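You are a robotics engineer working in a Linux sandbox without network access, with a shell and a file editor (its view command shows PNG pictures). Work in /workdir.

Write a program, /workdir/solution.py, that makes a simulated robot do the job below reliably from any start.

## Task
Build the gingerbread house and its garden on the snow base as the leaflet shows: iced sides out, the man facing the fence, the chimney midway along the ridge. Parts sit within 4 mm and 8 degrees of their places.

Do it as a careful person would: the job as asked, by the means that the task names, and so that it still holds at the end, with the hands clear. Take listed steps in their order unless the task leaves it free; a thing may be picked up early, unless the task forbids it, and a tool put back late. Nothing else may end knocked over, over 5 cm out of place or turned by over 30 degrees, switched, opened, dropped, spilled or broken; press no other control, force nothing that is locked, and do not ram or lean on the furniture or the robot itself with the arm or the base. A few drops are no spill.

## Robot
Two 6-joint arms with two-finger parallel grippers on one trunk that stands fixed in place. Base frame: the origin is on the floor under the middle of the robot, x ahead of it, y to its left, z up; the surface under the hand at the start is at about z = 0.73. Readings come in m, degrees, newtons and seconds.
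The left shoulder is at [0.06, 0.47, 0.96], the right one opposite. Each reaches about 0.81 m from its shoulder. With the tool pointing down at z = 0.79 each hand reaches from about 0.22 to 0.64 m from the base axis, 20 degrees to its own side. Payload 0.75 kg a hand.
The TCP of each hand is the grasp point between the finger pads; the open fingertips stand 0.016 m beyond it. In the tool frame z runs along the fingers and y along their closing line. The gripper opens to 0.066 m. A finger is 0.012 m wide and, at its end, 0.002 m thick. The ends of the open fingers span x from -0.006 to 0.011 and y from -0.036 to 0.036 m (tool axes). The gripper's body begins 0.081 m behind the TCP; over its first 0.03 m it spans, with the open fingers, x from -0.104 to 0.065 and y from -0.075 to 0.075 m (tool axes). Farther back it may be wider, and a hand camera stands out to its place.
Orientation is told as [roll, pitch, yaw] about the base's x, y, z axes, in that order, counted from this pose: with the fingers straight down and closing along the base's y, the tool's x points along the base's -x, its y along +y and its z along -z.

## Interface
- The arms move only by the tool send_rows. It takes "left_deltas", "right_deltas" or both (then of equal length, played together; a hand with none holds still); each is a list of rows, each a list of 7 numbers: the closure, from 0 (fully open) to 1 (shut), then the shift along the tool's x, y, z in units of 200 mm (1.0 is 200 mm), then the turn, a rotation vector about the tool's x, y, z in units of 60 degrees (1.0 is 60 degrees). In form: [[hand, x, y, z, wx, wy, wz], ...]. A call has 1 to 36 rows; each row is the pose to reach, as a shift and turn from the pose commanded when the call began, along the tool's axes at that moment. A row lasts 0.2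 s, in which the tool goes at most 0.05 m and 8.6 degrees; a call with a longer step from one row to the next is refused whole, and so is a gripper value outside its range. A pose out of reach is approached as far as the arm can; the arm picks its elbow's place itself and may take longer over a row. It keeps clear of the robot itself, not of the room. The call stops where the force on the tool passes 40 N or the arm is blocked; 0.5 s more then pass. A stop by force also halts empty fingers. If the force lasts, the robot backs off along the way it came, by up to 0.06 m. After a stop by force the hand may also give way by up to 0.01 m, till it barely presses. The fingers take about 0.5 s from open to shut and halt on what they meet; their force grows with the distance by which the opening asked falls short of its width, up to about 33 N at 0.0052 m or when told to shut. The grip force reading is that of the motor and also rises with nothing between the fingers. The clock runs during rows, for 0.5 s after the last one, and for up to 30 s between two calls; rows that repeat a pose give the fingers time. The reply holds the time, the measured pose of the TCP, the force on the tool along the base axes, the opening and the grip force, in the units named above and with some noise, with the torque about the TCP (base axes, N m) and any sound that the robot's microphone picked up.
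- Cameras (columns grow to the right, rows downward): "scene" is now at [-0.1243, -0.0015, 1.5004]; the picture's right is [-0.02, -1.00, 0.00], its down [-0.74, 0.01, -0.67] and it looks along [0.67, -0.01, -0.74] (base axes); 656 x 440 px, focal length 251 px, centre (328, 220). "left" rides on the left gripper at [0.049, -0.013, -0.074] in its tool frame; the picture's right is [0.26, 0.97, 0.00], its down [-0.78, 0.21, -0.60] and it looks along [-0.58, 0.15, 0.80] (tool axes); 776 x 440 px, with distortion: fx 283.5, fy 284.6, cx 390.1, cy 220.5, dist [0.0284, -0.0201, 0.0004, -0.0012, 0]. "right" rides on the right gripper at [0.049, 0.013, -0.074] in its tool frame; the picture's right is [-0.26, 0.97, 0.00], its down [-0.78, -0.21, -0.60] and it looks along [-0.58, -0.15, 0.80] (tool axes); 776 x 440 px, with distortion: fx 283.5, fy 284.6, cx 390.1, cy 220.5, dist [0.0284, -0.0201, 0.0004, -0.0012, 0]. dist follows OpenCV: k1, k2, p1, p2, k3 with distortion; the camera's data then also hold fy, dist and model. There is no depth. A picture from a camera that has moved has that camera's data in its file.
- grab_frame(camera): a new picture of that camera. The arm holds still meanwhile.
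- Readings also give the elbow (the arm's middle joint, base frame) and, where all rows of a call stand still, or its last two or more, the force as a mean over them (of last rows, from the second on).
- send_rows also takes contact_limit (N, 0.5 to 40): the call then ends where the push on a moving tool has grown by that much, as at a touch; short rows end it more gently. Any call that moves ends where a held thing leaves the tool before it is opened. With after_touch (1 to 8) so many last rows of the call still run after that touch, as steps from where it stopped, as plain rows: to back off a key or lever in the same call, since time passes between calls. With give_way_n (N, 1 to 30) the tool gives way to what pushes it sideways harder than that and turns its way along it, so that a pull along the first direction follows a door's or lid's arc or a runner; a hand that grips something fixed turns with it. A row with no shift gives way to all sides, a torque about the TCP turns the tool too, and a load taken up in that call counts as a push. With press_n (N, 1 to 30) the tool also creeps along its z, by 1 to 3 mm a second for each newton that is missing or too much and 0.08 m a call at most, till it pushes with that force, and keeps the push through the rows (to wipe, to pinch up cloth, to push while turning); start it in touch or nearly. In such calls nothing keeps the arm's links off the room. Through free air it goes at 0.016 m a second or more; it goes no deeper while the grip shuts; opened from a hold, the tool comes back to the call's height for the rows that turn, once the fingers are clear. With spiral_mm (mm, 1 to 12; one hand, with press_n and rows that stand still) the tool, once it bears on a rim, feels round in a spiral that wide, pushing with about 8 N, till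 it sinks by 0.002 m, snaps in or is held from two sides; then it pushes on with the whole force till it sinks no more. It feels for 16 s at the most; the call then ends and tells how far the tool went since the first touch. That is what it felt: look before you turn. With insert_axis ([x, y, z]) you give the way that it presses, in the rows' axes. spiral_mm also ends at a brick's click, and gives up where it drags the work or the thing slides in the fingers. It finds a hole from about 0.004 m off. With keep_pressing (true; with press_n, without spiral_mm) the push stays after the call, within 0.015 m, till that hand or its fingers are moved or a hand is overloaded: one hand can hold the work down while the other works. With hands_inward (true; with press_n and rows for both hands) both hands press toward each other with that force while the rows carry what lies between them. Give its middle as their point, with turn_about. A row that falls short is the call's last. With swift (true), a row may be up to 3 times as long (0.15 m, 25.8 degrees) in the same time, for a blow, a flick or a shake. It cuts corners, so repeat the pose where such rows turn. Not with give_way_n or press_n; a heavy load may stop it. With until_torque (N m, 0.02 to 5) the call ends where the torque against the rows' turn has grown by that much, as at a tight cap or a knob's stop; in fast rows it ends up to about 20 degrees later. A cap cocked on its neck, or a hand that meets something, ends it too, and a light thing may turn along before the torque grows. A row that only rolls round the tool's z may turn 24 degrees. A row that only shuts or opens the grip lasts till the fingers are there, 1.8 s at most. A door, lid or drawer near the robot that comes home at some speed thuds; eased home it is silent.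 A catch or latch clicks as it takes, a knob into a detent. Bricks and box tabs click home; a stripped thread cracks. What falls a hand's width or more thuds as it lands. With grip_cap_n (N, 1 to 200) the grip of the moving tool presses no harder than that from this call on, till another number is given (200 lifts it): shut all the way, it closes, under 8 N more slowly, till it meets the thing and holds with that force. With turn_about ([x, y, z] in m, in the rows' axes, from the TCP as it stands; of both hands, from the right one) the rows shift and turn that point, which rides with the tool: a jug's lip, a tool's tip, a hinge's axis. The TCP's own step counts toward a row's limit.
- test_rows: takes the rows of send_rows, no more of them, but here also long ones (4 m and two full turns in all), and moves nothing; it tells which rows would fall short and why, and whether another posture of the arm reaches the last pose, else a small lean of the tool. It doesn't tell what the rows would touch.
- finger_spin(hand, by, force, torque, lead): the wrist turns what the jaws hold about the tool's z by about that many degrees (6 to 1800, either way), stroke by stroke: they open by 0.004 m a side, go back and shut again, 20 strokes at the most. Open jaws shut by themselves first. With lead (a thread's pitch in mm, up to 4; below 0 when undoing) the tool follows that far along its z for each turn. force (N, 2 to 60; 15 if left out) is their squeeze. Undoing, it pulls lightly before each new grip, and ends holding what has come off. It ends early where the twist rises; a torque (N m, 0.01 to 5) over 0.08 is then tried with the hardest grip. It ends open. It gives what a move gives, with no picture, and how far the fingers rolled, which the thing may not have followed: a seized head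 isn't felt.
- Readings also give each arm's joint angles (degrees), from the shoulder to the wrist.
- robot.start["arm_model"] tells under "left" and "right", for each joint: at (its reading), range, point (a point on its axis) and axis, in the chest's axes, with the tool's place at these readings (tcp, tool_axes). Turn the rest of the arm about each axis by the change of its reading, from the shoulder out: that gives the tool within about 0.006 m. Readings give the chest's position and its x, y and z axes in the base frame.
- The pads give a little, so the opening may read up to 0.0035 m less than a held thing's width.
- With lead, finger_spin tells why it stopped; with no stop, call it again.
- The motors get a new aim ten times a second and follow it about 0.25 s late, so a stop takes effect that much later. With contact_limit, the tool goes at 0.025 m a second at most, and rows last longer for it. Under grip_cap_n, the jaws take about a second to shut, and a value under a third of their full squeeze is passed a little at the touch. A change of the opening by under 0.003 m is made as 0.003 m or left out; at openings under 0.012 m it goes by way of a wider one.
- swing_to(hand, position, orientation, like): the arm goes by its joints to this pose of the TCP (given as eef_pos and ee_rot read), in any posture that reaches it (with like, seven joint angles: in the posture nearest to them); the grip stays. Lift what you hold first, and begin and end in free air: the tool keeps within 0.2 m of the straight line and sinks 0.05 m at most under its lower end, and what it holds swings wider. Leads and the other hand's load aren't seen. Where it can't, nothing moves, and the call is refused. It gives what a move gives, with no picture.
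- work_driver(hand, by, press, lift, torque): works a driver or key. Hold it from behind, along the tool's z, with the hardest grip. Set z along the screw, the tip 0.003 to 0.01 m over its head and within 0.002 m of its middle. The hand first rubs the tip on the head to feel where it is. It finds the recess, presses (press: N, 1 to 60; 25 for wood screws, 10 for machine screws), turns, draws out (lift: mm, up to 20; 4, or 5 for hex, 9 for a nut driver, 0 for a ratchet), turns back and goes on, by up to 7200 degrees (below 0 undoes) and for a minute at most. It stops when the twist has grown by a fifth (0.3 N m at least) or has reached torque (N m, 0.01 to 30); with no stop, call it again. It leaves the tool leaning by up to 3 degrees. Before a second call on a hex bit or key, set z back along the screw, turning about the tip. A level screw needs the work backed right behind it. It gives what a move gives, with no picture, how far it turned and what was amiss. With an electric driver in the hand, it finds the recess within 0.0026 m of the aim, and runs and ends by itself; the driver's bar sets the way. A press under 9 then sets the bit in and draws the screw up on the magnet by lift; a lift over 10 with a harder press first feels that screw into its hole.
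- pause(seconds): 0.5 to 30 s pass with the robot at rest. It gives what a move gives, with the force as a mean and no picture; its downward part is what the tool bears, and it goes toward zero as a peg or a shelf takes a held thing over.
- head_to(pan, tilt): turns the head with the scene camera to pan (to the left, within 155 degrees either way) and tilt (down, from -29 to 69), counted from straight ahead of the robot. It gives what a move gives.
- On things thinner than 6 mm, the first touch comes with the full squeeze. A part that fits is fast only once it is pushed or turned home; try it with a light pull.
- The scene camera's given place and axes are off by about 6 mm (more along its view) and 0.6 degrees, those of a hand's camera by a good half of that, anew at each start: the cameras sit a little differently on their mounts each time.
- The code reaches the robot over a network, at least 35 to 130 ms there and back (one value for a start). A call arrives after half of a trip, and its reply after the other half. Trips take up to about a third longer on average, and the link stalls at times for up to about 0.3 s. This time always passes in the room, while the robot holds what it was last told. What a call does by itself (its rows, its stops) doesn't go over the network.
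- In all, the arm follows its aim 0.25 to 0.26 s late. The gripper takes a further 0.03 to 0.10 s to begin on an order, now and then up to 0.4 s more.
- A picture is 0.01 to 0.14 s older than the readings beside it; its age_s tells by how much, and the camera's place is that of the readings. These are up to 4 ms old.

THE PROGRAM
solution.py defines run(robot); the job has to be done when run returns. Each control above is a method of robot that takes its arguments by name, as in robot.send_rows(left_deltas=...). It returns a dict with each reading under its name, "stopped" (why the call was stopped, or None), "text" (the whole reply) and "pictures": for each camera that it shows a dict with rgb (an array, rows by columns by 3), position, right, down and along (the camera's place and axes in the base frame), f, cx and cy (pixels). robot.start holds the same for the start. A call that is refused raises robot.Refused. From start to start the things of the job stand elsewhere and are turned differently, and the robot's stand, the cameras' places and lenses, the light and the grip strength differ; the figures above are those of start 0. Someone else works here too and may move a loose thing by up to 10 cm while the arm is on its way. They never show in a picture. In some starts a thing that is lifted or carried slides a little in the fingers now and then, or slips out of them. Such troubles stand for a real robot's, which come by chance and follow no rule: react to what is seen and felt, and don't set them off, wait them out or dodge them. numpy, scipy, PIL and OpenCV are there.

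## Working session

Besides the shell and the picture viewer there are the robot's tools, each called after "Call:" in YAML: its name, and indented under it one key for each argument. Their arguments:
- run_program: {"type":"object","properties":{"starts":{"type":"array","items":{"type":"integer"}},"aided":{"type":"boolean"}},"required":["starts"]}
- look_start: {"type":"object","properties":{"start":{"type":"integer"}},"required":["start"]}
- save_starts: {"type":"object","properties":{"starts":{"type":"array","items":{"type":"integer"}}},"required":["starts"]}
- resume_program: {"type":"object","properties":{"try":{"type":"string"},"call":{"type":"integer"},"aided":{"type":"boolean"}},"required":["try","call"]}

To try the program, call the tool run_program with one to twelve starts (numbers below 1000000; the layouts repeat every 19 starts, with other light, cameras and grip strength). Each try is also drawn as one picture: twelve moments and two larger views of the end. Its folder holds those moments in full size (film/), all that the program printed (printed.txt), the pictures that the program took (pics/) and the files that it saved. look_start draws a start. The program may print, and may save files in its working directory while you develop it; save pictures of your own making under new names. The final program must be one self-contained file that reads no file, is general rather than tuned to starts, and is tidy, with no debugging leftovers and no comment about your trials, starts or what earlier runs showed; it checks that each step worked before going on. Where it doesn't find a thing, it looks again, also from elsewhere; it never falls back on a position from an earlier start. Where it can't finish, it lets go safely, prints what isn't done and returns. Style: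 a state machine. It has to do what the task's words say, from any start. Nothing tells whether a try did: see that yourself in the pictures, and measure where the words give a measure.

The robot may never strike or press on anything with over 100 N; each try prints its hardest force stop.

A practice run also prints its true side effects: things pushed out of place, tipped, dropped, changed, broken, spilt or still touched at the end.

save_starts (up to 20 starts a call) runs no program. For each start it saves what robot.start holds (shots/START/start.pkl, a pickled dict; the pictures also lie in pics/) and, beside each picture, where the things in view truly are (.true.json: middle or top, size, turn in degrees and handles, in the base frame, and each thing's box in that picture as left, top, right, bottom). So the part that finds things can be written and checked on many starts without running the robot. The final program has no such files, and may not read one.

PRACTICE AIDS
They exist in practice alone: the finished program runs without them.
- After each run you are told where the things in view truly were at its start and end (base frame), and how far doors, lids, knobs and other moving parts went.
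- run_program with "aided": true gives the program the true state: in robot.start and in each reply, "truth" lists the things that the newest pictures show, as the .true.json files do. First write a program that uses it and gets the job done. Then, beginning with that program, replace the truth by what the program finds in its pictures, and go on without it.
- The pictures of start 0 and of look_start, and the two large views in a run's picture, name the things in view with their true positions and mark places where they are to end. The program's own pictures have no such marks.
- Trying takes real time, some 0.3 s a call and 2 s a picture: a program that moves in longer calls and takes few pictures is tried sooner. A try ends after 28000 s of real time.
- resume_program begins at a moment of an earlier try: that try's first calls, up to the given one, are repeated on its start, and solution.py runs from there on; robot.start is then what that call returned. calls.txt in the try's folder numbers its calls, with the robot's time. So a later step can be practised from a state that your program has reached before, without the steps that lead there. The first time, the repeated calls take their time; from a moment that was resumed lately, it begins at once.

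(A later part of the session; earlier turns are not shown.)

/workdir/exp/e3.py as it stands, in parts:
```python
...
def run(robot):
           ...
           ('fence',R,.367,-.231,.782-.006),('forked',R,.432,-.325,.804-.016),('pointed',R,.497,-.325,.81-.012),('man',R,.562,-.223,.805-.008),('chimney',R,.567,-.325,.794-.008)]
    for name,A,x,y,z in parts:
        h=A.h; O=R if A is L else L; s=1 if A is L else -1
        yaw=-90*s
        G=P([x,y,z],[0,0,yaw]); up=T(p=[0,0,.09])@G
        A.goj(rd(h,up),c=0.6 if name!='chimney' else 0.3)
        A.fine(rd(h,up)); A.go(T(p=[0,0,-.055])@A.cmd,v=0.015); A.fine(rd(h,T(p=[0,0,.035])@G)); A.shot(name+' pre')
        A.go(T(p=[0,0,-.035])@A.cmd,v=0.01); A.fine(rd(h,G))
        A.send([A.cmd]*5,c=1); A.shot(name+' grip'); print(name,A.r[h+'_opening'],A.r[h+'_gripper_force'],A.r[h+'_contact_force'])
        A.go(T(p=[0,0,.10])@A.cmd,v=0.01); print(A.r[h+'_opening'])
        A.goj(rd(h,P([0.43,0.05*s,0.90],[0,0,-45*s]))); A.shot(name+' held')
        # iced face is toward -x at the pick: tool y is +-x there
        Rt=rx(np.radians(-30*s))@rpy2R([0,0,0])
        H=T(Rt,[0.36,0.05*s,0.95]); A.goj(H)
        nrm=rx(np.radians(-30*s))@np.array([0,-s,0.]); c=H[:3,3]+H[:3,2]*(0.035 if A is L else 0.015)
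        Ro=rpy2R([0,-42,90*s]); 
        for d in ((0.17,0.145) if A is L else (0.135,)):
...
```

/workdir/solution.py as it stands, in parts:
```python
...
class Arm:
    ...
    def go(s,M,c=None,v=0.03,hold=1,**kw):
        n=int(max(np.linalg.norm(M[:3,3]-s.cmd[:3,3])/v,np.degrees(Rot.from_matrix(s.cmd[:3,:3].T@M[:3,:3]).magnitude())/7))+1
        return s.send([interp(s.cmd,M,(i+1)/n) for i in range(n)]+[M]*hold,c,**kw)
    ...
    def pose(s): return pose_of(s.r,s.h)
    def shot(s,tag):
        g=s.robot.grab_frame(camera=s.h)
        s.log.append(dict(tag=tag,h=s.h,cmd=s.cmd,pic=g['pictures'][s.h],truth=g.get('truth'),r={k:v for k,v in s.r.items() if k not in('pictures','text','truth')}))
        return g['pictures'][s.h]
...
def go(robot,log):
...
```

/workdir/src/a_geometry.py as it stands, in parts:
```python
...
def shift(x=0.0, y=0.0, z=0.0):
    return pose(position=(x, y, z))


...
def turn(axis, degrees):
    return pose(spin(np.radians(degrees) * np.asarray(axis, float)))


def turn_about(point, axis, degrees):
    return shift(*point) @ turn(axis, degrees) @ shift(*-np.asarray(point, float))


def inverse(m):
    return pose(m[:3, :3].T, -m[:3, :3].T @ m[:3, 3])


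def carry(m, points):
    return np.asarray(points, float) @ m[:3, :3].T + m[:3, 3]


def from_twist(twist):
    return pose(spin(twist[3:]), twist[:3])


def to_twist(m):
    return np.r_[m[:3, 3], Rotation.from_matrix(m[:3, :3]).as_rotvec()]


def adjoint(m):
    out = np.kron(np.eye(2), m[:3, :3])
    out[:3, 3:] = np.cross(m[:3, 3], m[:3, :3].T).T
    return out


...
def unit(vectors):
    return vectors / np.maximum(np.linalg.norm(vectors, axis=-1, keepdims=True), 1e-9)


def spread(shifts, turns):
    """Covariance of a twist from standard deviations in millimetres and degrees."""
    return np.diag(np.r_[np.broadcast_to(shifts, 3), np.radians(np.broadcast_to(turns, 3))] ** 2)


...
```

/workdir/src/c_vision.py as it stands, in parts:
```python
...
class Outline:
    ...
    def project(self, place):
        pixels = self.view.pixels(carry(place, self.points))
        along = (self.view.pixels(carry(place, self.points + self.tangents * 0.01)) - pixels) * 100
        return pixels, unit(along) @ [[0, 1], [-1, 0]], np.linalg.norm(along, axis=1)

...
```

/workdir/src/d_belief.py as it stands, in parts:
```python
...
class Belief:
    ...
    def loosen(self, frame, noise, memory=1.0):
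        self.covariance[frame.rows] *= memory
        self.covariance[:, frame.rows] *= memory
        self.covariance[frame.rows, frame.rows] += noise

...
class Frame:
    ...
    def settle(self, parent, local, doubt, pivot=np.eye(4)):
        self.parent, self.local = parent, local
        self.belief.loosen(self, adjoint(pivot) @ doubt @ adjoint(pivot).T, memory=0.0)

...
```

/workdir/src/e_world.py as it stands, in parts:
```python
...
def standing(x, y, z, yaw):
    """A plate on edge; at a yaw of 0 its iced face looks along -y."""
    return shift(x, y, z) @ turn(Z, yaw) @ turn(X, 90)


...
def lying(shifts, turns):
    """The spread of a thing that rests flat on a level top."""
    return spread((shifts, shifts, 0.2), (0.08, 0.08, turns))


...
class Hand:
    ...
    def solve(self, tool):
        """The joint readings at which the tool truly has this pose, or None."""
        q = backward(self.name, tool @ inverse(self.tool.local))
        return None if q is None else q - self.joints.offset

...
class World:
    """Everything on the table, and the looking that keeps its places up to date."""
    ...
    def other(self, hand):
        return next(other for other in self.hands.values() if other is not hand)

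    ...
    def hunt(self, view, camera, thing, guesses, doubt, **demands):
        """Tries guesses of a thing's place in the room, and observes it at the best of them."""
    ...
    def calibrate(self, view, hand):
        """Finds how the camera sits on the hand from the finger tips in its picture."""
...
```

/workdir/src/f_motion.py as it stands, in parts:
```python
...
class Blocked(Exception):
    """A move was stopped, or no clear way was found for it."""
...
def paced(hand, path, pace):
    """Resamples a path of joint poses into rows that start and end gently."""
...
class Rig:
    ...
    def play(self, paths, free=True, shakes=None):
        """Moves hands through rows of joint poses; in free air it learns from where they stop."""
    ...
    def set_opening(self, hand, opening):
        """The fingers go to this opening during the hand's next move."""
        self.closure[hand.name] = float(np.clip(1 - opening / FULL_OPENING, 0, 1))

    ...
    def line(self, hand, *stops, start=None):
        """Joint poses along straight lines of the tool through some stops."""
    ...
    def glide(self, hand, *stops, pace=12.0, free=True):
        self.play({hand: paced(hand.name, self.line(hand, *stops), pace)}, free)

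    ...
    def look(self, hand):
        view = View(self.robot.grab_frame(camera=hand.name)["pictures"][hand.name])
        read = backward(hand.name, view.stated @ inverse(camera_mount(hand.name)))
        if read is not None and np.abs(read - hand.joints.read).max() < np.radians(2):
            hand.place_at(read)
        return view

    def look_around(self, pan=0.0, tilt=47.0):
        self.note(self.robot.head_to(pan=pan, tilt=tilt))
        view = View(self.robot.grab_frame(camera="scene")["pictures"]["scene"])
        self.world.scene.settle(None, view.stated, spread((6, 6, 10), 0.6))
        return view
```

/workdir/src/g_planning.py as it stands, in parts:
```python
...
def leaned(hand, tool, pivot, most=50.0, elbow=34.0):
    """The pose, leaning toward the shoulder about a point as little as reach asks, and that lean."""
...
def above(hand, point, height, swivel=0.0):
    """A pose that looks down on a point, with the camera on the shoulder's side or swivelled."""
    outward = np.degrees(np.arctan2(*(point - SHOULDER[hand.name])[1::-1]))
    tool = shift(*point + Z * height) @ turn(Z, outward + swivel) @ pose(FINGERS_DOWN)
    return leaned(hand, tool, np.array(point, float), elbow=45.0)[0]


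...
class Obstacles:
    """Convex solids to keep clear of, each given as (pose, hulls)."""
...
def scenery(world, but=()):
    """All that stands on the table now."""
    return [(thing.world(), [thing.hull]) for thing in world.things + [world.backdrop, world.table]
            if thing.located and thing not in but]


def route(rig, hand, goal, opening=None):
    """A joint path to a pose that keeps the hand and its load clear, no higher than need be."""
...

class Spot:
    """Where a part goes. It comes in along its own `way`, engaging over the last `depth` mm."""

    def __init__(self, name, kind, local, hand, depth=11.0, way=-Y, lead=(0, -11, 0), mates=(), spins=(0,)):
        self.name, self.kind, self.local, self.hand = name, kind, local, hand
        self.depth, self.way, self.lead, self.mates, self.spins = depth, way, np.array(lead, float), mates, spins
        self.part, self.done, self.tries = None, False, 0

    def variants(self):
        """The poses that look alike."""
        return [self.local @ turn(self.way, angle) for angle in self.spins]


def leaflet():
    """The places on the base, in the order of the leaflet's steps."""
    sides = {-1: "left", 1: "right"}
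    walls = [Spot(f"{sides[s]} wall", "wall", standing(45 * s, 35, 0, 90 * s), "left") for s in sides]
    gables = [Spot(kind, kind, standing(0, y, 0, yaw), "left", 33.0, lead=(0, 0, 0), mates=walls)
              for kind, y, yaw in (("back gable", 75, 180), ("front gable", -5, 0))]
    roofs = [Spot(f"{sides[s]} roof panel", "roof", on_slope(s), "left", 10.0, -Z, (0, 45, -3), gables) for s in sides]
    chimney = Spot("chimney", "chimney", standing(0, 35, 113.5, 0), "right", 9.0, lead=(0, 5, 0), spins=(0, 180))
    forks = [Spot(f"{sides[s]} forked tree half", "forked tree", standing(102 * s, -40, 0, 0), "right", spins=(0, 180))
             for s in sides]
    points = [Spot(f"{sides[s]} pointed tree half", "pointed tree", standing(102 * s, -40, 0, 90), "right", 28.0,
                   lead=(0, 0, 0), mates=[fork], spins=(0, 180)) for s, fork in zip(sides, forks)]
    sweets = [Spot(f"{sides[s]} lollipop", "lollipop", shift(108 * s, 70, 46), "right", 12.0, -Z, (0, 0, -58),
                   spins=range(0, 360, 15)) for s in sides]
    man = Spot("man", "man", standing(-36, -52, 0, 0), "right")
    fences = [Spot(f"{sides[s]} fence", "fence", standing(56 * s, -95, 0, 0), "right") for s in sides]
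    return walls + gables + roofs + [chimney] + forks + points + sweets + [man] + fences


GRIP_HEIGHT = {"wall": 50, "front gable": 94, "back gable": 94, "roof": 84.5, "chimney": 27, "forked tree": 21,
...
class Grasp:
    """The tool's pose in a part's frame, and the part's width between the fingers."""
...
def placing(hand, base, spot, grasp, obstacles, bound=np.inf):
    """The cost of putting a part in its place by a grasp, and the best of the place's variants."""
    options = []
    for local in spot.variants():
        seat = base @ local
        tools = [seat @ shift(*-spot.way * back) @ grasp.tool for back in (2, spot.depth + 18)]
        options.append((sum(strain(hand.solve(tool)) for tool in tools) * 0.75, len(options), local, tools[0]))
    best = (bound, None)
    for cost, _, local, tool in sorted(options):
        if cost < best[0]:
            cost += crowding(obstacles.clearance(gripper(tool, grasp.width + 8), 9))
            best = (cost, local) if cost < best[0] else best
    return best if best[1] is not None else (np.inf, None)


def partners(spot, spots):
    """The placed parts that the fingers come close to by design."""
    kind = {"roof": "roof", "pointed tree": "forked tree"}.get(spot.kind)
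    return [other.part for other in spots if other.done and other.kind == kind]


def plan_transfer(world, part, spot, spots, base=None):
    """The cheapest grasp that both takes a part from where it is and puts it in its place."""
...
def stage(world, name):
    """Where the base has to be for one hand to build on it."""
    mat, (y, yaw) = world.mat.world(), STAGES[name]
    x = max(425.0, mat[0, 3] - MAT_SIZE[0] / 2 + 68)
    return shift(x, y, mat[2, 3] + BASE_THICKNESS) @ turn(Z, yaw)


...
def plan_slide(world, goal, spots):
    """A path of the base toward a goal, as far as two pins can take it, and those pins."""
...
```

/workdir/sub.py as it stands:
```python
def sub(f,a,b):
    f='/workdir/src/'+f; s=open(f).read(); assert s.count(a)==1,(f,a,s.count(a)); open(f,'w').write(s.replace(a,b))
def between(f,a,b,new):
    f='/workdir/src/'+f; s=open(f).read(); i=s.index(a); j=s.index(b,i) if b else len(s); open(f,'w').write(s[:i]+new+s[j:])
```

```bash
cd /workdir && python3 - <<'E'
from sub import *
between('g_planning.py','class Spot:','def leaflet','''class Spot:
    """Where a part goes. It comes in along its own `way`, engaging over the last `depth` mm."""

    def __init__(self, name, kind, local, hand, depth=11.0, way=-Y, lead=(0, -11, 0), mates=(), spins=(0,)):
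        self.name, self.kind, self.local, self.hand = name, kind, local, hand
        self.depth, self.way, self.lead, self.mates, self.spins = depth, way, np.array(lead, float), mates, spins
        self.let_go = shift(*-way * 0.5)
        self.part, self.done, self.tries = None, False, 0

    def variants(self):
        """The poses that look alike."""
        return [self.local @ turn(self.way, angle) for angle in self.spins]

    def nearest(self, local):
        return min(self.variants(), key=lambda variant: gap(variant, local)[1])

    def drift(self):
        """How far the parts that it fits onto stand beside their places, where it meets them."""
        point = carry(self.local, self.lead)
        drifts = [carry(mate.part.local @ inverse(mate.nearest(mate.part.local)), point) - point
                  for mate in self.mates]
        return np.mean(drifts or [np.zeros(3)], axis=0) * (1, 1, 0)

    def error(self, local):
        """The distance and angle by which a part at this pose on the base is out of place."""
        twist = to_twist(inverse(self.nearest(local) @ shift(*self.part.middle)) @ local @ shift(*self.part.middle))
        if self.kind == "lollipop":
            twist[5] = 0
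        return np.linalg.norm(twist[:3]), np.degrees(np.linalg.norm(twist[3:]))


''')
sub('g_planning.py','''    chimney = Spot("chimney", "chimney", standing(0, 35, 113.5, 0), "right", 9.0, lead=(0, 5, 0), spins=(0, 180))
''','''    roofs[1].let_go = turn_about((0, 10, -3), X, 5.5)
    chimney = Spot("chimney", "chimney", standing(0, 35, 113.5, 0), "right", 9.0, lead=(0, 5, 0), mates=roofs,
                   spins=(0, 180))
''')
sub('g_planning.py','''    sweets = [''','''    for spot in points:
        spot.let_go = shift(y=2.5)
    sweets = [''')
sub('g_planning.py','seat = base @ local\n','seat = base @ local @ spot.let_go\n')
E
cat > src/h_builder.py <<'E'
# ---------------------------------------------------------------- the state machine

PARKED = {name: shift(250, side * 520, 1050) @ pose(FINGERS_DOWN) for name, side in zip(HANDS, (1, -1))}
RESTING = (lying(0.3, 0.1), lying(6, 3), lying(30, 10))
STANDING = (spread(0.2, 0.3), spread(3, 5))


def about(point, doubt):
    return adjoint(shift(*point)) @ doubt @ adjoint(shift(*point)).T


class Builder:
    """Each state is a method that does one step, checks it and returns the next state."""

    def __init__(self, robot):
        self.world, self.spots = World(), leaflet()
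        self.rig = Rig(robot, self.world)
        self.spot = self.hand = self.part = self.grasp = self.variant = None
        self.slides = self.mishaps = 0

    def run(self, state):
        while state:
            try:
                state = state()
            except Blocked as trouble:
                print("blocked:", trouble)
                state = self.finish
            except Dropped:
                print("dropped")
                state = self.finish

    # ---- helpers

    def travel(self, hand, goal, opening=None):
        path = route(self.rig, hand, goal, opening)
        self.rig.play({hand: paced(hand.name, path, 22.0 if hand.held else 35.0)})

    def park(self, hand):
        if gap(hand.tool.world(), PARKED[hand.name])[0] > 60:
            self.travel(hand, PARKED[hand.name])

    def study(self, hand, *things):
        """Takes a picture with a hand's camera; tells whether it shows the last of the things."""
        view, world = self.rig.look(hand), self.world
        if not hand.held and hand.opening > 60:
            world.calibrate(view, hand)
        for thing in things:
            if thing is hand.held:
                frame = adjoint(inverse(thing.local) @ shift(*TIP))
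                slacks = [frame @ spread((s, 0.1, s), (s, 2 * s, s / 2)) @ frame.T for s in (0.2, 3)]
            else:
                slacks = STANDING if thing in world.parts else RESTING
            match = world.observe(view, hand.camera, thing, slacks, quality=0.4, support=5.0)
        return match.accepted

    def overlook(self, hand, thing, height=130.0, swivel=0.0, point=(0, 0, 0)):
        point = carry(thing.world(), point)
        point -= 45 * unit((point - SHOULDER[hand.name]) * (1, 1, 0))
        self.rig.set_opening(hand, FULL_OPENING)
        self.travel(hand, above(hand, point, height, swivel), FULL_OPENING)
        return self.study(hand, thing)

    def seat_tool(self, back):
        """The tool's pose that holds the part so far back from where it is to be let go."""
        seat = self.world.base.world() @ shift(*self.spot.drift()) @ self.variant
        return seat @ shift(*-self.spot.way * back) @ self.spot.let_go @ inverse(self.part.local)

    def short_of_seat(self):
        """How far the held part's lead is from its seat: along its way in, and across it."""
        seat = self.seat_tool(0) @ self.part.local
        miss = carry(inverse(seat) @ self.part.world(), self.spot.lead) - self.spot.lead
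        return -miss @ self.spot.way, np.linalg.norm(np.cross(miss, self.spot.way))

    def study_seat(self):
        return self.study(self.hand, self.world.base, *[mate.part for mate in self.spot.mates], self.part)

    # ---- states

    def survey(self):
        """Finds the mat, the racks and the base, and calibrates both arms on them."""
        world, rig = self.world, self.rig
        rig.play({hand: paced(name, [hand.joints.read, hand.solve(PARKED[name])], 40.0)
                  for name, hand in world.hands.items()})
        view, world.base.located = rig.look_around(), False
        for thing in (world.mat, *world.racks.values()):
            world.observe(view, world.scene, thing, quality=0.3)
        guesses = [world.mat.world() @ shift(z=BASE_THICKNESS) @ turn(Z, yaw) for yaw in range(0, 360, 20)]
        if not world.hunt(view, world.scene, world.base, guesses, lying(45, 7)):
            return self.finish
        for hand, rack in zip(world.hands.values(), world.racks.values()):
            self.overlook(hand, rack, 200.0)
            self.overlook(hand, world.base, 150.0, 35.0)
            self.overlook(hand, world.base, 110.0, -35.0)
            self.park(hand)
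        return self.choose

    def choose(self):
        """Takes up the leaflet's next step, with the part and the grasp that suit it best."""
        world = self.world
        self.spot = next((spot for spot in self.spots if not spot.done), None)
        if self.spot is None:
            return self.finish
        self.hand = world.hands[self.spot.hand]
        distance, angle = gap(world.base.world(), stage(world, self.spot.hand))
        if (distance > 25 or angle > 10) and self.slides < 8:
            return self.slide_base
        self.park(world.other(self.hand))
        used = [spot.part for spot in self.spots if spot.done]
        plans = [(*plan_transfer(world, part, self.spot, self.spots), part) for part in world.parts
                 if part.name == self.spot.kind and part not in used and part.located]
        cost, self.grasp, self.part = min(plans, key=lambda plan: plan[0], default=(np.inf, None, None))
        if cost == np.inf:
            self.spots.remove(self.spot)
            return self.choose
        self.spot.part = self.part
        return self.approach

    def slide_base(self):
        """Turns and shifts the base toward where the hand that builds next can reach all places."""
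        world, rig = self.world, self.rig
        self.slides += 1
        path, pins = plan_slide(world, stage(world, self.spot.hand), self.spots)
        for pin in pins:
            self.park(pin.hand)
        for pin in pins:
            rig.set_opening(pin.hand, 0.0)
            for height in (45, 16):
                self.travel(pin.hand, shift(z=height) @ pin.tool(world.base.world()))
                self.study(pin.hand, world.base)
            over = shift(z=10) @ pin.tool(world.base.world())
            rig.settle(pin.hand, over, TIP, (2, 1, 3))
            rig.glide(pin.hand, shift(z=-13) @ over, pace=4.0, free=False)
        path = [world.base.world() @ inverse(path[0]) @ base for base in path]
        rig.play({pin.hand: [pin.hand.solve(shift(z=-2.5) @ pin.tool(base)) for base in path] for pin in pins}, False)
        world.base.settle(world.mat, inverse(world.mat.world()) @ path[-1], lying(8, 4))
        rig.play({pin.hand: paced(pin.hand.name, rig.line(pin.hand, shift(z=35) @ pin.hand.tool.world()), 8.0)
                  for pin in pins})
        for pin in pins:
            self.study(pin.hand, world.base)
        return self.choose

    def approach(self):
        """Looks at the part from above and from just over it."""
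        hand, part, world = self.hand, self.part, self.world
        self.rig.set_opening(hand, self.grasp.width + 16)
        clear = TIP[2] - carry(inverse(self.grasp.tool), part.hull.corners)[:, 2].min()
        for back in (clear + 45, clear + 8):
            tool = self.grip_tool() @ shift(z=-back)
            self.travel(hand, leaned(hand, tool, tool[:3, 3], elbow=28.0)[0], self.grasp.width + 16)
            seen = self.study(hand, part.parent, part)
        if not seen:
            part.located = False
            return self.choose
        return self.grip

    def grip_tool(self):
        tool = self.part.world() @ self.grasp.tool
        return leaned(self.hand, tool, carry(tool, TIP), 10.0, 38.0)[0]

    def grip(self):
        """Closes on the part, lifts it clear and sees how it sits between the fingers."""
        hand, part, rig = self.hand, self.part, self.rig
        tool = self.grip_tool()
        rig.glide(hand, tool @ shift(z=-6), pace=8.0)
        rig.glide(hand, tool, pace=4.0)
        rig.settle(hand, tool, TIP, (1.5, 1.2, 1.5), 2)
        rig.grip(hand, 0.0)
        if abs(hand.opening + 1.5 - self.grasp.width) > 3:
            return self.finish
        planned = self.grasp.tool @ shift(*TIP)
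        actual = to_twist(inverse(planned) @ inverse(part.world()) @ hand.tool.world() @ shift(*TIP))
        actual *= (1, 0, 1, 1, 1, 1) if part.name == "lollipop" else (1, 0, 1, 0, 1, 0)
        held = planned @ from_twist(actual)
        part.settle(hand.tool, shift(*TIP) @ inverse(held), spread((1.2, 0.3, 1.2), (2, 2, 1)), held)
        hand.held = part
        lifted_tool = shift(z=22) @ hand.tool.world()
        rig.glide(hand, lifted_tool, pace=6.0)
        self.study(hand, part)
        return self.bring

    def bring(self):
        """Carries the part to just over its place."""
        hand, spot, world = self.hand, self.spot, self.world
        held = Grasp(inverse(self.part.local), self.grasp.width, 0.0)
        obstacles = Obstacles(scenery(world, [self.part] + partners(spot, self.spots)))
        cost, self.variant = placing(hand, world.base.world(), spot, held, obstacles)
        if self.variant is None:
            raise Blocked("cannot place")
        self.travel(hand, self.seat_tool(spot.depth + 18))
        self.study_seat()
        return self.insert

    def insert(self):
        """Lines the part up by eye, then lowers it with a slight shake till it is home."""
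        hand, spot, rig = self.hand, self.spot, self.rig
        for attempt in range(6):
            rig.glide(hand, self.seat_tool(spot.depth + 7), pace=5.0)
            self.study_seat()
            rig.glide(hand, self.seat_tool(spot.depth + 3), pace=3.0)
            if self.short_of_seat()[1] > 0.8:
                rig.glide(hand, self.seat_tool(spot.depth + 2), pace=3.0)
            inside = max(spot.depth - 7, 0)
            path = paced(hand.name, rig.line(hand, self.seat_tool(inside)), 1.0)
            rig.play({hand: path}, False, shake(len(path), 0.3 + 0.15 * attempt))
            if self.short_of_seat()[0] < inside + 3.5:
                rig.glide(hand, self.seat_tool(0), pace=4.0, free=False)
                self.world.belief.loosen(self.world.base, lying(0.5, 0.2))
                self.study_seat()
                if self.short_of_seat()[0] < 3:
                    return self.release
            self.world.belief.loosen(self.world.base, lying(1.5, 0.7))
        return self.release

    def release(self):
        """Opens the fingers a little and draws them off the part."""
        hand, part, rig = self.hand, self.part, self.rig
        hand.held = None
        part.settle(self.world.base, shift(*self.spot.drift()) @ self.variant, spread(1.2, 2.5), shift(*self.spot.lead))
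        rig.grip(hand, self.grasp.width + 7)
        clear = TIP[2] - carry(inverse(self.grasp.tool), part.hull.corners)[:, 2].min()
        tool = hand.tool.world() @ shift(z=-clear - 12)
        rig.glide(hand, leaned(hand, tool, tool[:3, 3], elbow=26.0)[0], pace=6.0)
        return self.inspect

    def inspect(self):
        """Checks from above that the part sits as the leaflet shows."""
        hand, spot = self.hand, self.spot
        self.study(hand, self.world.base, self.part)
        seen = self.overlook(hand, self.part, 90.0, point=self.part.middle)
        spot.done = True
        return self.choose

    def finish(self):
        for hand in self.world.hands.values():
            self.park(hand)
        for spot in self.spots:
            if not spot.done:
                print("not done:", spot.name)


def shake(count, degrees):
    """A small circling of the wrist over some rows, which dies away at the end."""
    phase = np.arange(count) * 2 * np.pi / 4.5
    size = np.radians(degrees) * np.clip((count - 1 - np.arange(count)) / 2, 0, 1)
    return np.outer(size * np.cos(phase), np.eye(6)[3]) + np.outer(size * np.sin(phase), np.eye(6)[4])


def run(robot):
    builder = Builder(robot)
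    builder.run(builder.survey)
E
cat > src/z_dev.py <<'E'


# ================================================================ development recorder
import pickle, time, traceback, sys
np.set_printoptions(precision=1, suppress=True, linewidth=200)
LOG = dict(calls=[], obs=[], states=[], frames=[])
TRUTH = {}
_T0 = time.time()


class Tap:
    def __init__(s, robot):
        s.robot, s.start, s.Refused, s.n, s.t = robot, robot.start, robot.Refused, 0, 0
        LOG['start'] = s.strip(robot.start)

    def strip(s, r):
        r = dict(r)
        if r.get('pictures'): r['pictures'] = {c: {k: v for k, v in p.items() if k != 'rgb'} for c, p in r['pictures'].items()}
        return r

    def __getattr__(s, name):
        if name.startswith('__'): raise AttributeError(name)
        def f(**kw):
            r = getattr(s.robot, name)(**kw); s.n += 1; s.t = r.get('t', s.t)
            LOG['calls'].append((name, kw, s.strip(r)))
            if r.get('truth'): TRUTH['now'] = r['truth']
            if r.get('stopped'): print('   STOP', s.n, r['stopped'])
            if 'eard' in r.get('text', '') or 'ound' in r.get('text', ''): print('   TEXT', s.n, [l for l in r['text'].split('\n') if 'eard' in l or 'ound' in l])
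            return r
        return f


def _brief(M): return np.r_[M[:3, 3], np.degrees(to_twist(M)[3:])]


def _wrap_observe():
    old = World.observe
    def observe(self, view, camera, thing, *a, **k):
        before = inverse(camera.world()) @ thing.world()
        m = old(self, view, camera, thing, *a, **k)
        d = _brief(inverse(before @ shift(*thing.middle)) @ m.place @ shift(*thing.middle))
        print('      #%d %s %s q%.2f s%.0f/%.0f z%.1f' % (TAP.n, thing.name, 'ok' if m.accepted else 'NO', m.quality, m.support, m.expected_support, m.surprise), d)
        px = m.outline.project(m.place)[0] if len(m.outline.points) else np.zeros((0, 2))
        LOG['obs'].append(dict(n=TAP.n, name=thing.name, px=px.astype(np.float32), fit=getattr(m, 'fitting', None), place=m.place, before=before, ok=m.accepted, q=m.quality,
                               cam=camera.world(), held=thing.parent in [h.tool for h in self.hands.values()], parent=getattr(thing.parent, 'name', None),
                               others=[(t.name, inverse(camera.world()) @ t.world()) for t in self.things if t is not thing and t.located],
                               hands=[(inverse(camera.world()) @ h.tool.world(), h.opening) for h in self.hands.values()]))
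        return m
    World.observe = observe


def _wrap_state(name):
    old = getattr(Builder, name)
    def state(self, *a):
        print('%s [%s] call %d t=%.0f real=%.0f' % (name.upper(), self.spot and self.spot.name, TAP.n, TAP.t, time.time() - _T0))
        LOG['states'].append((name, self.spot and self.spot.name, TAP.n))
        r = old(self, *a)
        if name == 'choose' and self.grasp is not None: print('    grasp', _brief(self.grasp.tool), round(self.grasp.cost, 1))
        if name in ('grip', 'bring', 'insert') and self.hand.held: print('    held', _brief(inverse(self.grasp.tool @ shift(*TIP)) @ inverse(self.part.local) @ shift(*TIP)), round(self.hand.opening, 1))
        if name == 'inspect' and self.part.parent is self.world.base: print('    RESULT', self.spot.name, np.array(self.spot.error(self.part.local)), _brief(inverse(self.spot.nearest(self.part.local)) @ self.part.local))
        if name in ('survey', 'slide_base'): print('    base', _brief(self.world.base.world()), [np.degrees(h.joints.offset) for h in self.world.hands.values()], [t for t in TRUTH.get('now', []) if 'base' in t['name']][:1])
        return r
    state.__name__ = name
    setattr(Builder, name, state)


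def _wrap_short():
    old = Builder.short_of_seat
    def short(self):
        r = old(self); seat = self.seat_tool(0) @ self.part.local @ shift(*self.spot.lead)
        print('      seat #%d' % TAP.n, _brief(inverse(seat) @ self.part.world() @ shift(*self.spot.lead)), LOG['calls'][-1][2].get(self.hand.name + '_contact_force', ''))
        return r
    Builder.short_of_seat = short


def run(robot):
    global TAP
    TAP = Tap(robot); _wrap_observe(); _wrap_short()
    src = Builder.__dict__
    names = list(src); 
    for name in names[names.index('survey'):]:
        if callable(src[name]) and not name.startswith('_') and not name.endswith('_tool'): _wrap_state(name)
    b = Builder(TAP)
    try:
        globals().get('dev_setup', lambda b: None)(b)
        b.run(b.survey)
    except Exception:
        traceback.print_exc(file=sys.stdout)
    finally:
        pickle.dump(LOG, open('log.pkl', 'wb'))
        print('SUMMARY', [s.name for s in b.spots if not s.done], 'calls', TAP.n, 't', TAP.t, 'real %.0f' % (time.time() - _T0))
E
cat > build.sh <<'E'
#!/bin/sh
# build.sh [final] [extra file]
cd /workdir
if [ "$1" = final ]; then cat src/[a-y]_*.py > solution.py; else cat src/[a-z]_*.py $1 > solution.py; fi
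python3 -c "import solution"
E
chmod +x build.sh
cat > exp/only2.py <<'E'
def dev_setup(b): b.spots[:] = b.spots[:2]
E
./build.sh exp/only2.py
```

```text
(no output)
```

Call:
run_program:
  starts: [2]
  aided: true

```text
start 2: the program ran to its end; ended at 132 s after 81 calls; force stops 0; side effects: none; picture: runs/011_start2/film.png
truly, at the start (base frame, m): snow base middle [0.449, -0.002, 0.746], turned -117.0 degrees; gingerbread side wall middle [0.357, 0.335, 0.776], turned -90.0 degrees; gingerbread side wall middle [0.409, 0.335, 0.776], turned -90.0 degrees; gingerbread front gable middle [0.617, 0.335, 0.797], turned -90.0 degrees; gingerbread back gable middle [0.565, 0.335, 0.797], turned -90.0 degrees; gingerbread roof panel middle [0.461, 0.335, 0.784], turned -90.0 degrees; gingerbread roof panel middle [0.513, 0.335, 0.784], turned -90.0 degrees; gingerbread chimney middle [0.567, -0.325, 0.773], turned -90.0 degrees; forked tree half middle [0.432, -0.235, 0.771], turned -90.0 degrees; pointed tree half middle [0.497, -0.235, 0.774], turned -90.0 degrees; forked tree half middle [0.432, -0.325, 0.771], turned -90.0 degrees; pointed tree half middle [0.497, -0.325, 0.774], turned -90.0 degrees; gingerbread fence middle [0.367, -0.231, 0.76], turned -90.0 degrees; gingerbread fence middle [0.367, -0.329, 0.76], turned -90.0 degrees; gingerbread man middle [0.562, -0.223, 0.771], turned -90.0 degrees; red lollipop middle [0.629, -0.315, 0.772], turned -90.0 degrees
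truly, at the end (base frame, m): snow base middle [0.426, 0.105, 0.746], turned -92.0 degrees; gingerbread side wall middle [0.459, 0.058, 0.782], turned -2.0 degrees; gingerbread side wall middle [0.463, 0.148, 0.782], turned 178.0 degrees; gingerbread front gable middle [0.617, 0.335, 0.797], turned -90.0 degrees; gingerbread back gable middle [0.565, 0.335, 0.797], turned -90.0 degrees; gingerbread roof panel middle [0.461, 0.335, 0.784], turned -90.0 degrees; gingerbread roof panel middle [0.513, 0.335, 0.784], turned -90.0 degrees; gingerbread chimney middle [0.567, -0.325, 0.773], turned -90.0 degrees; forked tree half middle [0.432, -0.235, 0.771], turned -90.0 degrees; pointed tree half middle [0.497, -0.235, 0.774], turned -90.0 degrees; forked tree half middle [0.432, -0.325, 0.771], turned -90.0 degrees; pointed tree half middle [0.497, -0.325, 0.774], turned -90.0 degrees; gingerbread fence middle [0.367, -0.231, 0.76], turned -90.0 degrees; gingerbread fence middle [0.367, -0.329, 0.76], turned -90.0 degrees; gingerbread man middle [0.562, -0.223, 0.771], turned -90.0 degrees; red lollipop middle [0.629, -0.315, 0.772], turned -90.0 degrees
5  3.6  0.1  0.1 -0.1  0.3] [-5.4, 3.8, 0.7]
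      #52 base ok q0.87 s90/112 z0.9 [-0.3  0.1 -0.1 -0.  -0.1 -0. ]
      #52 wall ok q0.92 s28/30 z1.9 [ 0.1  0.4  0.1 -0.4 -0.   0.2]
      seat #52 [-0.5  1.7 -0.9 -0.4  0.   0.1] 
    held [-0.1  0.3  2.5 -0.  -0.1 -0.2] 5.7
RELEASE [left wall] call 52 t=91 real=119
INSPECT [left wall] call 54 t=94 real=124
      #55 base ok q0.88 s95/115 z1.8 [ 0.4  0.1 -0.2  0.   0.2  0. ]
      #55 wall ok q0.86 s34/49 z0.8 [-0.4 -0.1 -0.3  0.9 -0.   0.3]
      #57 wall ok q0.93 s39/42 z2.5 [-0.9 -0.3  0.2 -0.8  0.   0.1]
    RESULT left wall [0.7 0.5] [-0.3 -0.1 -0.6  0.3 -0.   0.4]
CHOOSE [left wall] call 57 t=97 real=128
    grasp [   2.3   66.3   -0.    -5.4  124.7 -124.7] 0.0
APPROACH [right wall] call 57 t=97 real=128
      #59 plate rack ok q0.63 s76/130 z1.3 [-1.   0.3 -0.2  0.1 -0.1  0.1]
      #59 wall ok q0.73 s23/35 z1.3 [ 0.3 -0.5 -0.5 -1.  -0.5 -0.9]
      #61 plate rack ok q0.59 s71/117 z0.5 [ 0.1 -0.  -0.1  0.1  0.   0. ]
      #61 wall ok q0.80 s32/50 z1.3 [-0.2  0.1 -0.2  0.2  0.   0.4]
GRIP [right wall] call 61 t=102 real=135
      #67 wall ok q0.92 s35/38 z1.9 [-0.4  2.1 -0.3  0.8 -0.   0.6]
    held [-0.7  0.   3.3  0.8  0.6 -0.1] 5.7
BRING [right wall] call 67 t=109 real=144
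      #69 base ok q0.83 s76/93 z1.0 [ 0.2 -0.4  0.  -0.2 -0.2  0.1]
      #69 wall ok q0.83 s28/38 z2.2 [-0.2  0.8  0.3 -0.3 -0.1 -0.2]
    held [-0.7  0.2  4.1  0.6  0.4 -0.1] 5.7
INSERT [right wall] call 69 t=114 real=152
      #71 base ok q0.92 s81/88 z1.3 [-0.2 -0.2  0.3 -0.   0.   0. ]
      #71 wall ok q0.86 s33/38 z1.2 [-0.   0.1  0.2 -0.2 -0.1  0. ]
      seat #72 [ 0.5 14.3  0.3 -0.1 -0.1  0.2] [0.7, -0.1, 1.1]
      seat #73 [-0.8  2.3 -0.7  0.2 -0.2  0. ] [-1.4, 2.8, 0.6]
      #75 base ok q0.90 s54/60 z2.1 [ 0.3  0.8 -0.1  0.1  0.2 -0.1]
      #75 wall ok q0.93 s27/39 z1.5 [-0.1  0.1  0.1 -0.3 -0.1 -0.2]
      seat #75 [-0.8  2.1  0.7 -0.3 -0.2 -0.3] 
    held [-0.8  0.3  4.3  0.1  0.3 -0.3] 5.7
RELEASE [right wall] call 75 t=121 real=165
INSPECT [right wall] call 77 t=124 real=169
      #78 base ok q0.88 s83/90 z2.5 [-0.2 -0.7 -0.1 -0.1 -0.2  0.1]
      #78 wall ok q0.85 s34/45 z0.9 [ 0.1 -0.   0.3 -0.9 -0.2 -0.1]
      #80 wall ok q0.93 s42/45 z1.9 [-0.  -0.3  0.3  0.7  0.1 -0.1]
    RESULT right wall [0.6 0.5] [-0.1  0.   0.8 -0.4 -0.2 -0.2]
CHOOSE [right wall] call 80 t=127 real=174
    grasp [   2.3   66.3   -0.    -5.4  124.7 -124.7] 0.0
FINISH [None] call 80 t=127 real=174
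SUMMARY [] calls 81 t 132.1 real 177
```

```bash
cd /workdir && head -70 runs/011_start2/printed.txt; ./build.sh
```

```text
SURVEY [None] call 0 t=0 real=0
      #3 mat ok q0.91 s37/48 z1.3 [18.4  9.5  7.7  0.  -0.8 -0.1]
      #3 plate rack ok q0.87 s14/18 z1.6 [-3.5 -2.8 -0.2 -0.   0.  -0.2]
      #3 garden rack ok q0.96 s29/32 z2.2 [-1.4  2.1 -2.9  0.3 -0.   0.3]
      #3 block NO q0.85 s5/6 z0.2 [-0.6 -0.3 -0.   0.   0.   0.1]
      #3 base ok q0.83 s44/58 z1.1 [-1.   0.3 -1.1  0.1 -0.  -0. ]
      #5 plate rack ok q0.65 s47/83 z2.0 [14.1 19.5 -0.1  3.3 -1.8 -2.2]
      #7 base ok q0.87 s151/169 z2.9 [ 2.9  2.5  0.2 -0.4  1.5  0.2]
      #9 base ok q0.85 s167/195 z1.1 [ 0.5 -0.1  0.2 -0.2 -0.1 -0.1]
      #12 garden rack ok q0.74 s94/130 z2.4 [ 4.8  6.  -1.1  0.6  1.8 -3.2]
      #14 base ok q0.94 s174/186 z2.7 [-2.6  2.2  4.3  0.5 -0.2  0.2]
      #16 base ok q0.89 s158/176 z0.9 [-0.6  0.1  0.2 -0.1 -0.  -0.1]
    base [ 452.8   -4.4  754.1   -0.2    0.  -116.5] [array([ 1.9,  0.1, -0.4, -5.2,  0.1,  0.8]), array([ 0.2, -0.1,  0.1, -1.2, -1.3, -3.2])] [{'name': 'snow base', 'centre': [0.449, -0.002, 0.746], 'size': [0.276, 0.224, 0.016], 'yaw': -117.0, 'tilt': 0, 'foot_top_z': [0.738, 0.754]}]
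CHOOSE [None] call 17 t=38 real=38
SLIDE_BASE [left wall] call 17 t=38 real=38
      #19 base ok q0.80 s107/135 z0.8 [ 0.3  0.8  0.6  0.1 -0.1  0. ]
      #21 base ok q0.78 s98/127 z1.6 [ 0.4 -0.  -0.3  0.1  0.1  0.1]
      #26 base ok q0.90 s132/160 z3.2 [-1.9  0.5  1.3  0.1  0.9 -0.1]
      #28 base ok q0.89 s129/143 z3.5 [-0.6 -0.1  0.9  0.1  0.5  0. ]
      #33 base ok q0.74 s108/123 z1.4 [ 7.   3.8  0.1 -0.  -0.2 -1.9]
      #34 base ok q0.83 s116/149 z2.0 [ 0.4  0.4 -0.  -0.2  0.4  0. ]
    base [428.  102.2 752.9   0.4   0.1 -91.9] [array([ 1.8,  0.1, -0.2, -5.2, -0.1,  0.8]), array([ 0.3, -0.1,  0.5, -1.3, -1.4, -2.9])] [{'name': 'snow base', 'centre': [0.426, 0.105, 0.746], 'size': [0.276, 0.224, 0.016], 'yaw': -92.0, 'tilt': 0, 'foot_top_z': [0.738, 0.754]}]
CHOOSE [left wall] call 34 t=63 real=84
    grasp [-3.7 66.  -0.  90.   0.   0. ] 0.0
APPROACH [left wall] call 35 t=70 real=87
      #37 plate rack ok q0.89 s62/66 z3.1 [1.9 2.  0.2 0.  0.2 0.1]
      #37 wall ok q0.77 s28/37 z0.8 [ 0.3 -0.3  0.6  0.8 -0.1 -0.2]
      #39 plate rack ok q0.79 s40/48 z1.0 [-0.2  0.3  0.1 -0.   0.1  0.1]
      #39 wall ok q0.74 s35/49 z1.2 [ 0.   0.1 -0.1  0.3 -0.1  0.2]
GRIP [left wall] call 39 t=73 real=92
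      #44 wall ok q0.73 s26/38 z0.7 [ 0.1  0.7 -0.2  0.3 -0.1  0.5]
    held [ 0.   0.   0.9 -0.3 -0.4 -0.1] 5.7
BRING [left wall] call 44 t=78 real=100
      #46 base ok q0.87 s97/110 z1.3 [-0.2  0.3 -0.2 -0.2 -0.1 -0.1]
      #46 wall ok q0.82 s28/35 z0.9 [ 0.   0.7 -0.1 -0.1  0.  -0.2]
    held [-0.1  0.1  1.6 -0.2 -0.3 -0.1] 5.7
INSERT [left wall] call 46 t=84 real=107
      #48 base ok q0.86 s102/117 z0.8 [ 0.2 -0.   0.  -0.  -0.1  0. ]
      #48 wall ok q0.93 s37/40 z1.4 [-0.1  0.6 -0.2  0.1 -0.1 -0.3]
      seat #49 [ 0.2 13.4  0.6  0.2 -0.2 -0.1] [-4.1, 3.7, -0.1]
      seat #50 [-0.5  3.6  0.1  0.1 -0.1  0.3] [-5.4, 3.8, 0.7]
      #52 base ok q0.87 s90/112 z0.9 [-0.3  0.1 -0.1 -0.  -0.1 -0. ]
      #52 wall ok q0.92 s28/30 z1.9 [ 0.1  0.4  0.1 -0.4 -0.   0.2]
      seat #52 [-0.5  1.7 -0.9 -0.4  0.   0.1] 
    held [-0.1  0.3  2.5 -0.  -0.1 -0.2] 5.7
RELEASE [left wall] call 52 t=91 real=119
INSPECT [left wall] call 54 t=94 real=124
      #55 base ok q0.88 s95/115 z1.8 [ 0.4  0.1 -0.2  0.   0.2  0. ]
      #55 wall ok q0.86 s34/49 z0.8 [-0.4 -0.1 -0.3  0.9 -0.   0.3]
      #57 wall ok q0.93 s39/42 z2.5 [-0.9 -0.3  0.2 -0.8  0.   0.1]
    RESULT left wall [0.7 0.5] [-0.3 -0.1 -0.6  0.3 -0.   0.4]
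CHOOSE [left wall] call 57 t=97 real=128
    grasp [   2.3   66.3   -0.    -5.4  124.7 -124.7] 0.0
APPROACH [right wall] call 57 t=97 real=128
      #59 plate rack ok q0.63 s76/130 z1.3 [-1.   0.3 -0.2  0.1 -0.1  0.1]
      #59 wall ok q0.73 s23/35 z1.3 [ 0.3 -0.5 -0.5 -1.  -0.5 -0.9]
      #61 plate rack ok q0.59 s71/117 z0.5 [ 0.1 -0.  -0.1  0.1  0.   0. ]
      #61 wall ok q0.80 s32/50 z1.3 [-0.2  0.1 -0.2  0.2  0.   0.4]
GRIP [right wall] call 61 t=102 real=135
      #67 wall ok q0.92 s35/38 z1.9 [-0.4  2.1 -0.3  0.8 -0.   0.6]
    held [-0.7  0.   3.3  0.8  0.6 -0.1] 5.7
BRING [right wall] call 67 t=109 real=144
      #69 base ok q0.83 s76/93 z1.0 [ 0.2 -0.4  0.  -0.2 -0.2  0.1]
      #69 wall ok q0.83 s28/38 z2.2 [-0.2  0.8  0.3 -0.3 -0.1 -0.2]
    held [-0.7  0.2  4.1  0.6  0.4 -0.1] 5.7
INSERT [right wall] call 69 t=114 real=152
      #71 base ok q0.92 s81/88 z1.3 [-0.2 -0.2  0.3 -0.   0.   0. ]
      #71 wall ok q0.86 s33/38 z1.2 [-0.   0.1  0.2 -0.2 -0.1  0. ]
      seat #72 [ 0.5 14.3  0.3 -0.1 -0.1  0.2] [0.7, -0.1, 1.1]
      seat #73 [-0.8  2.3 -0.7  0.2 -0.2  0. ] [-1.4, 2.8, 0.6]
```

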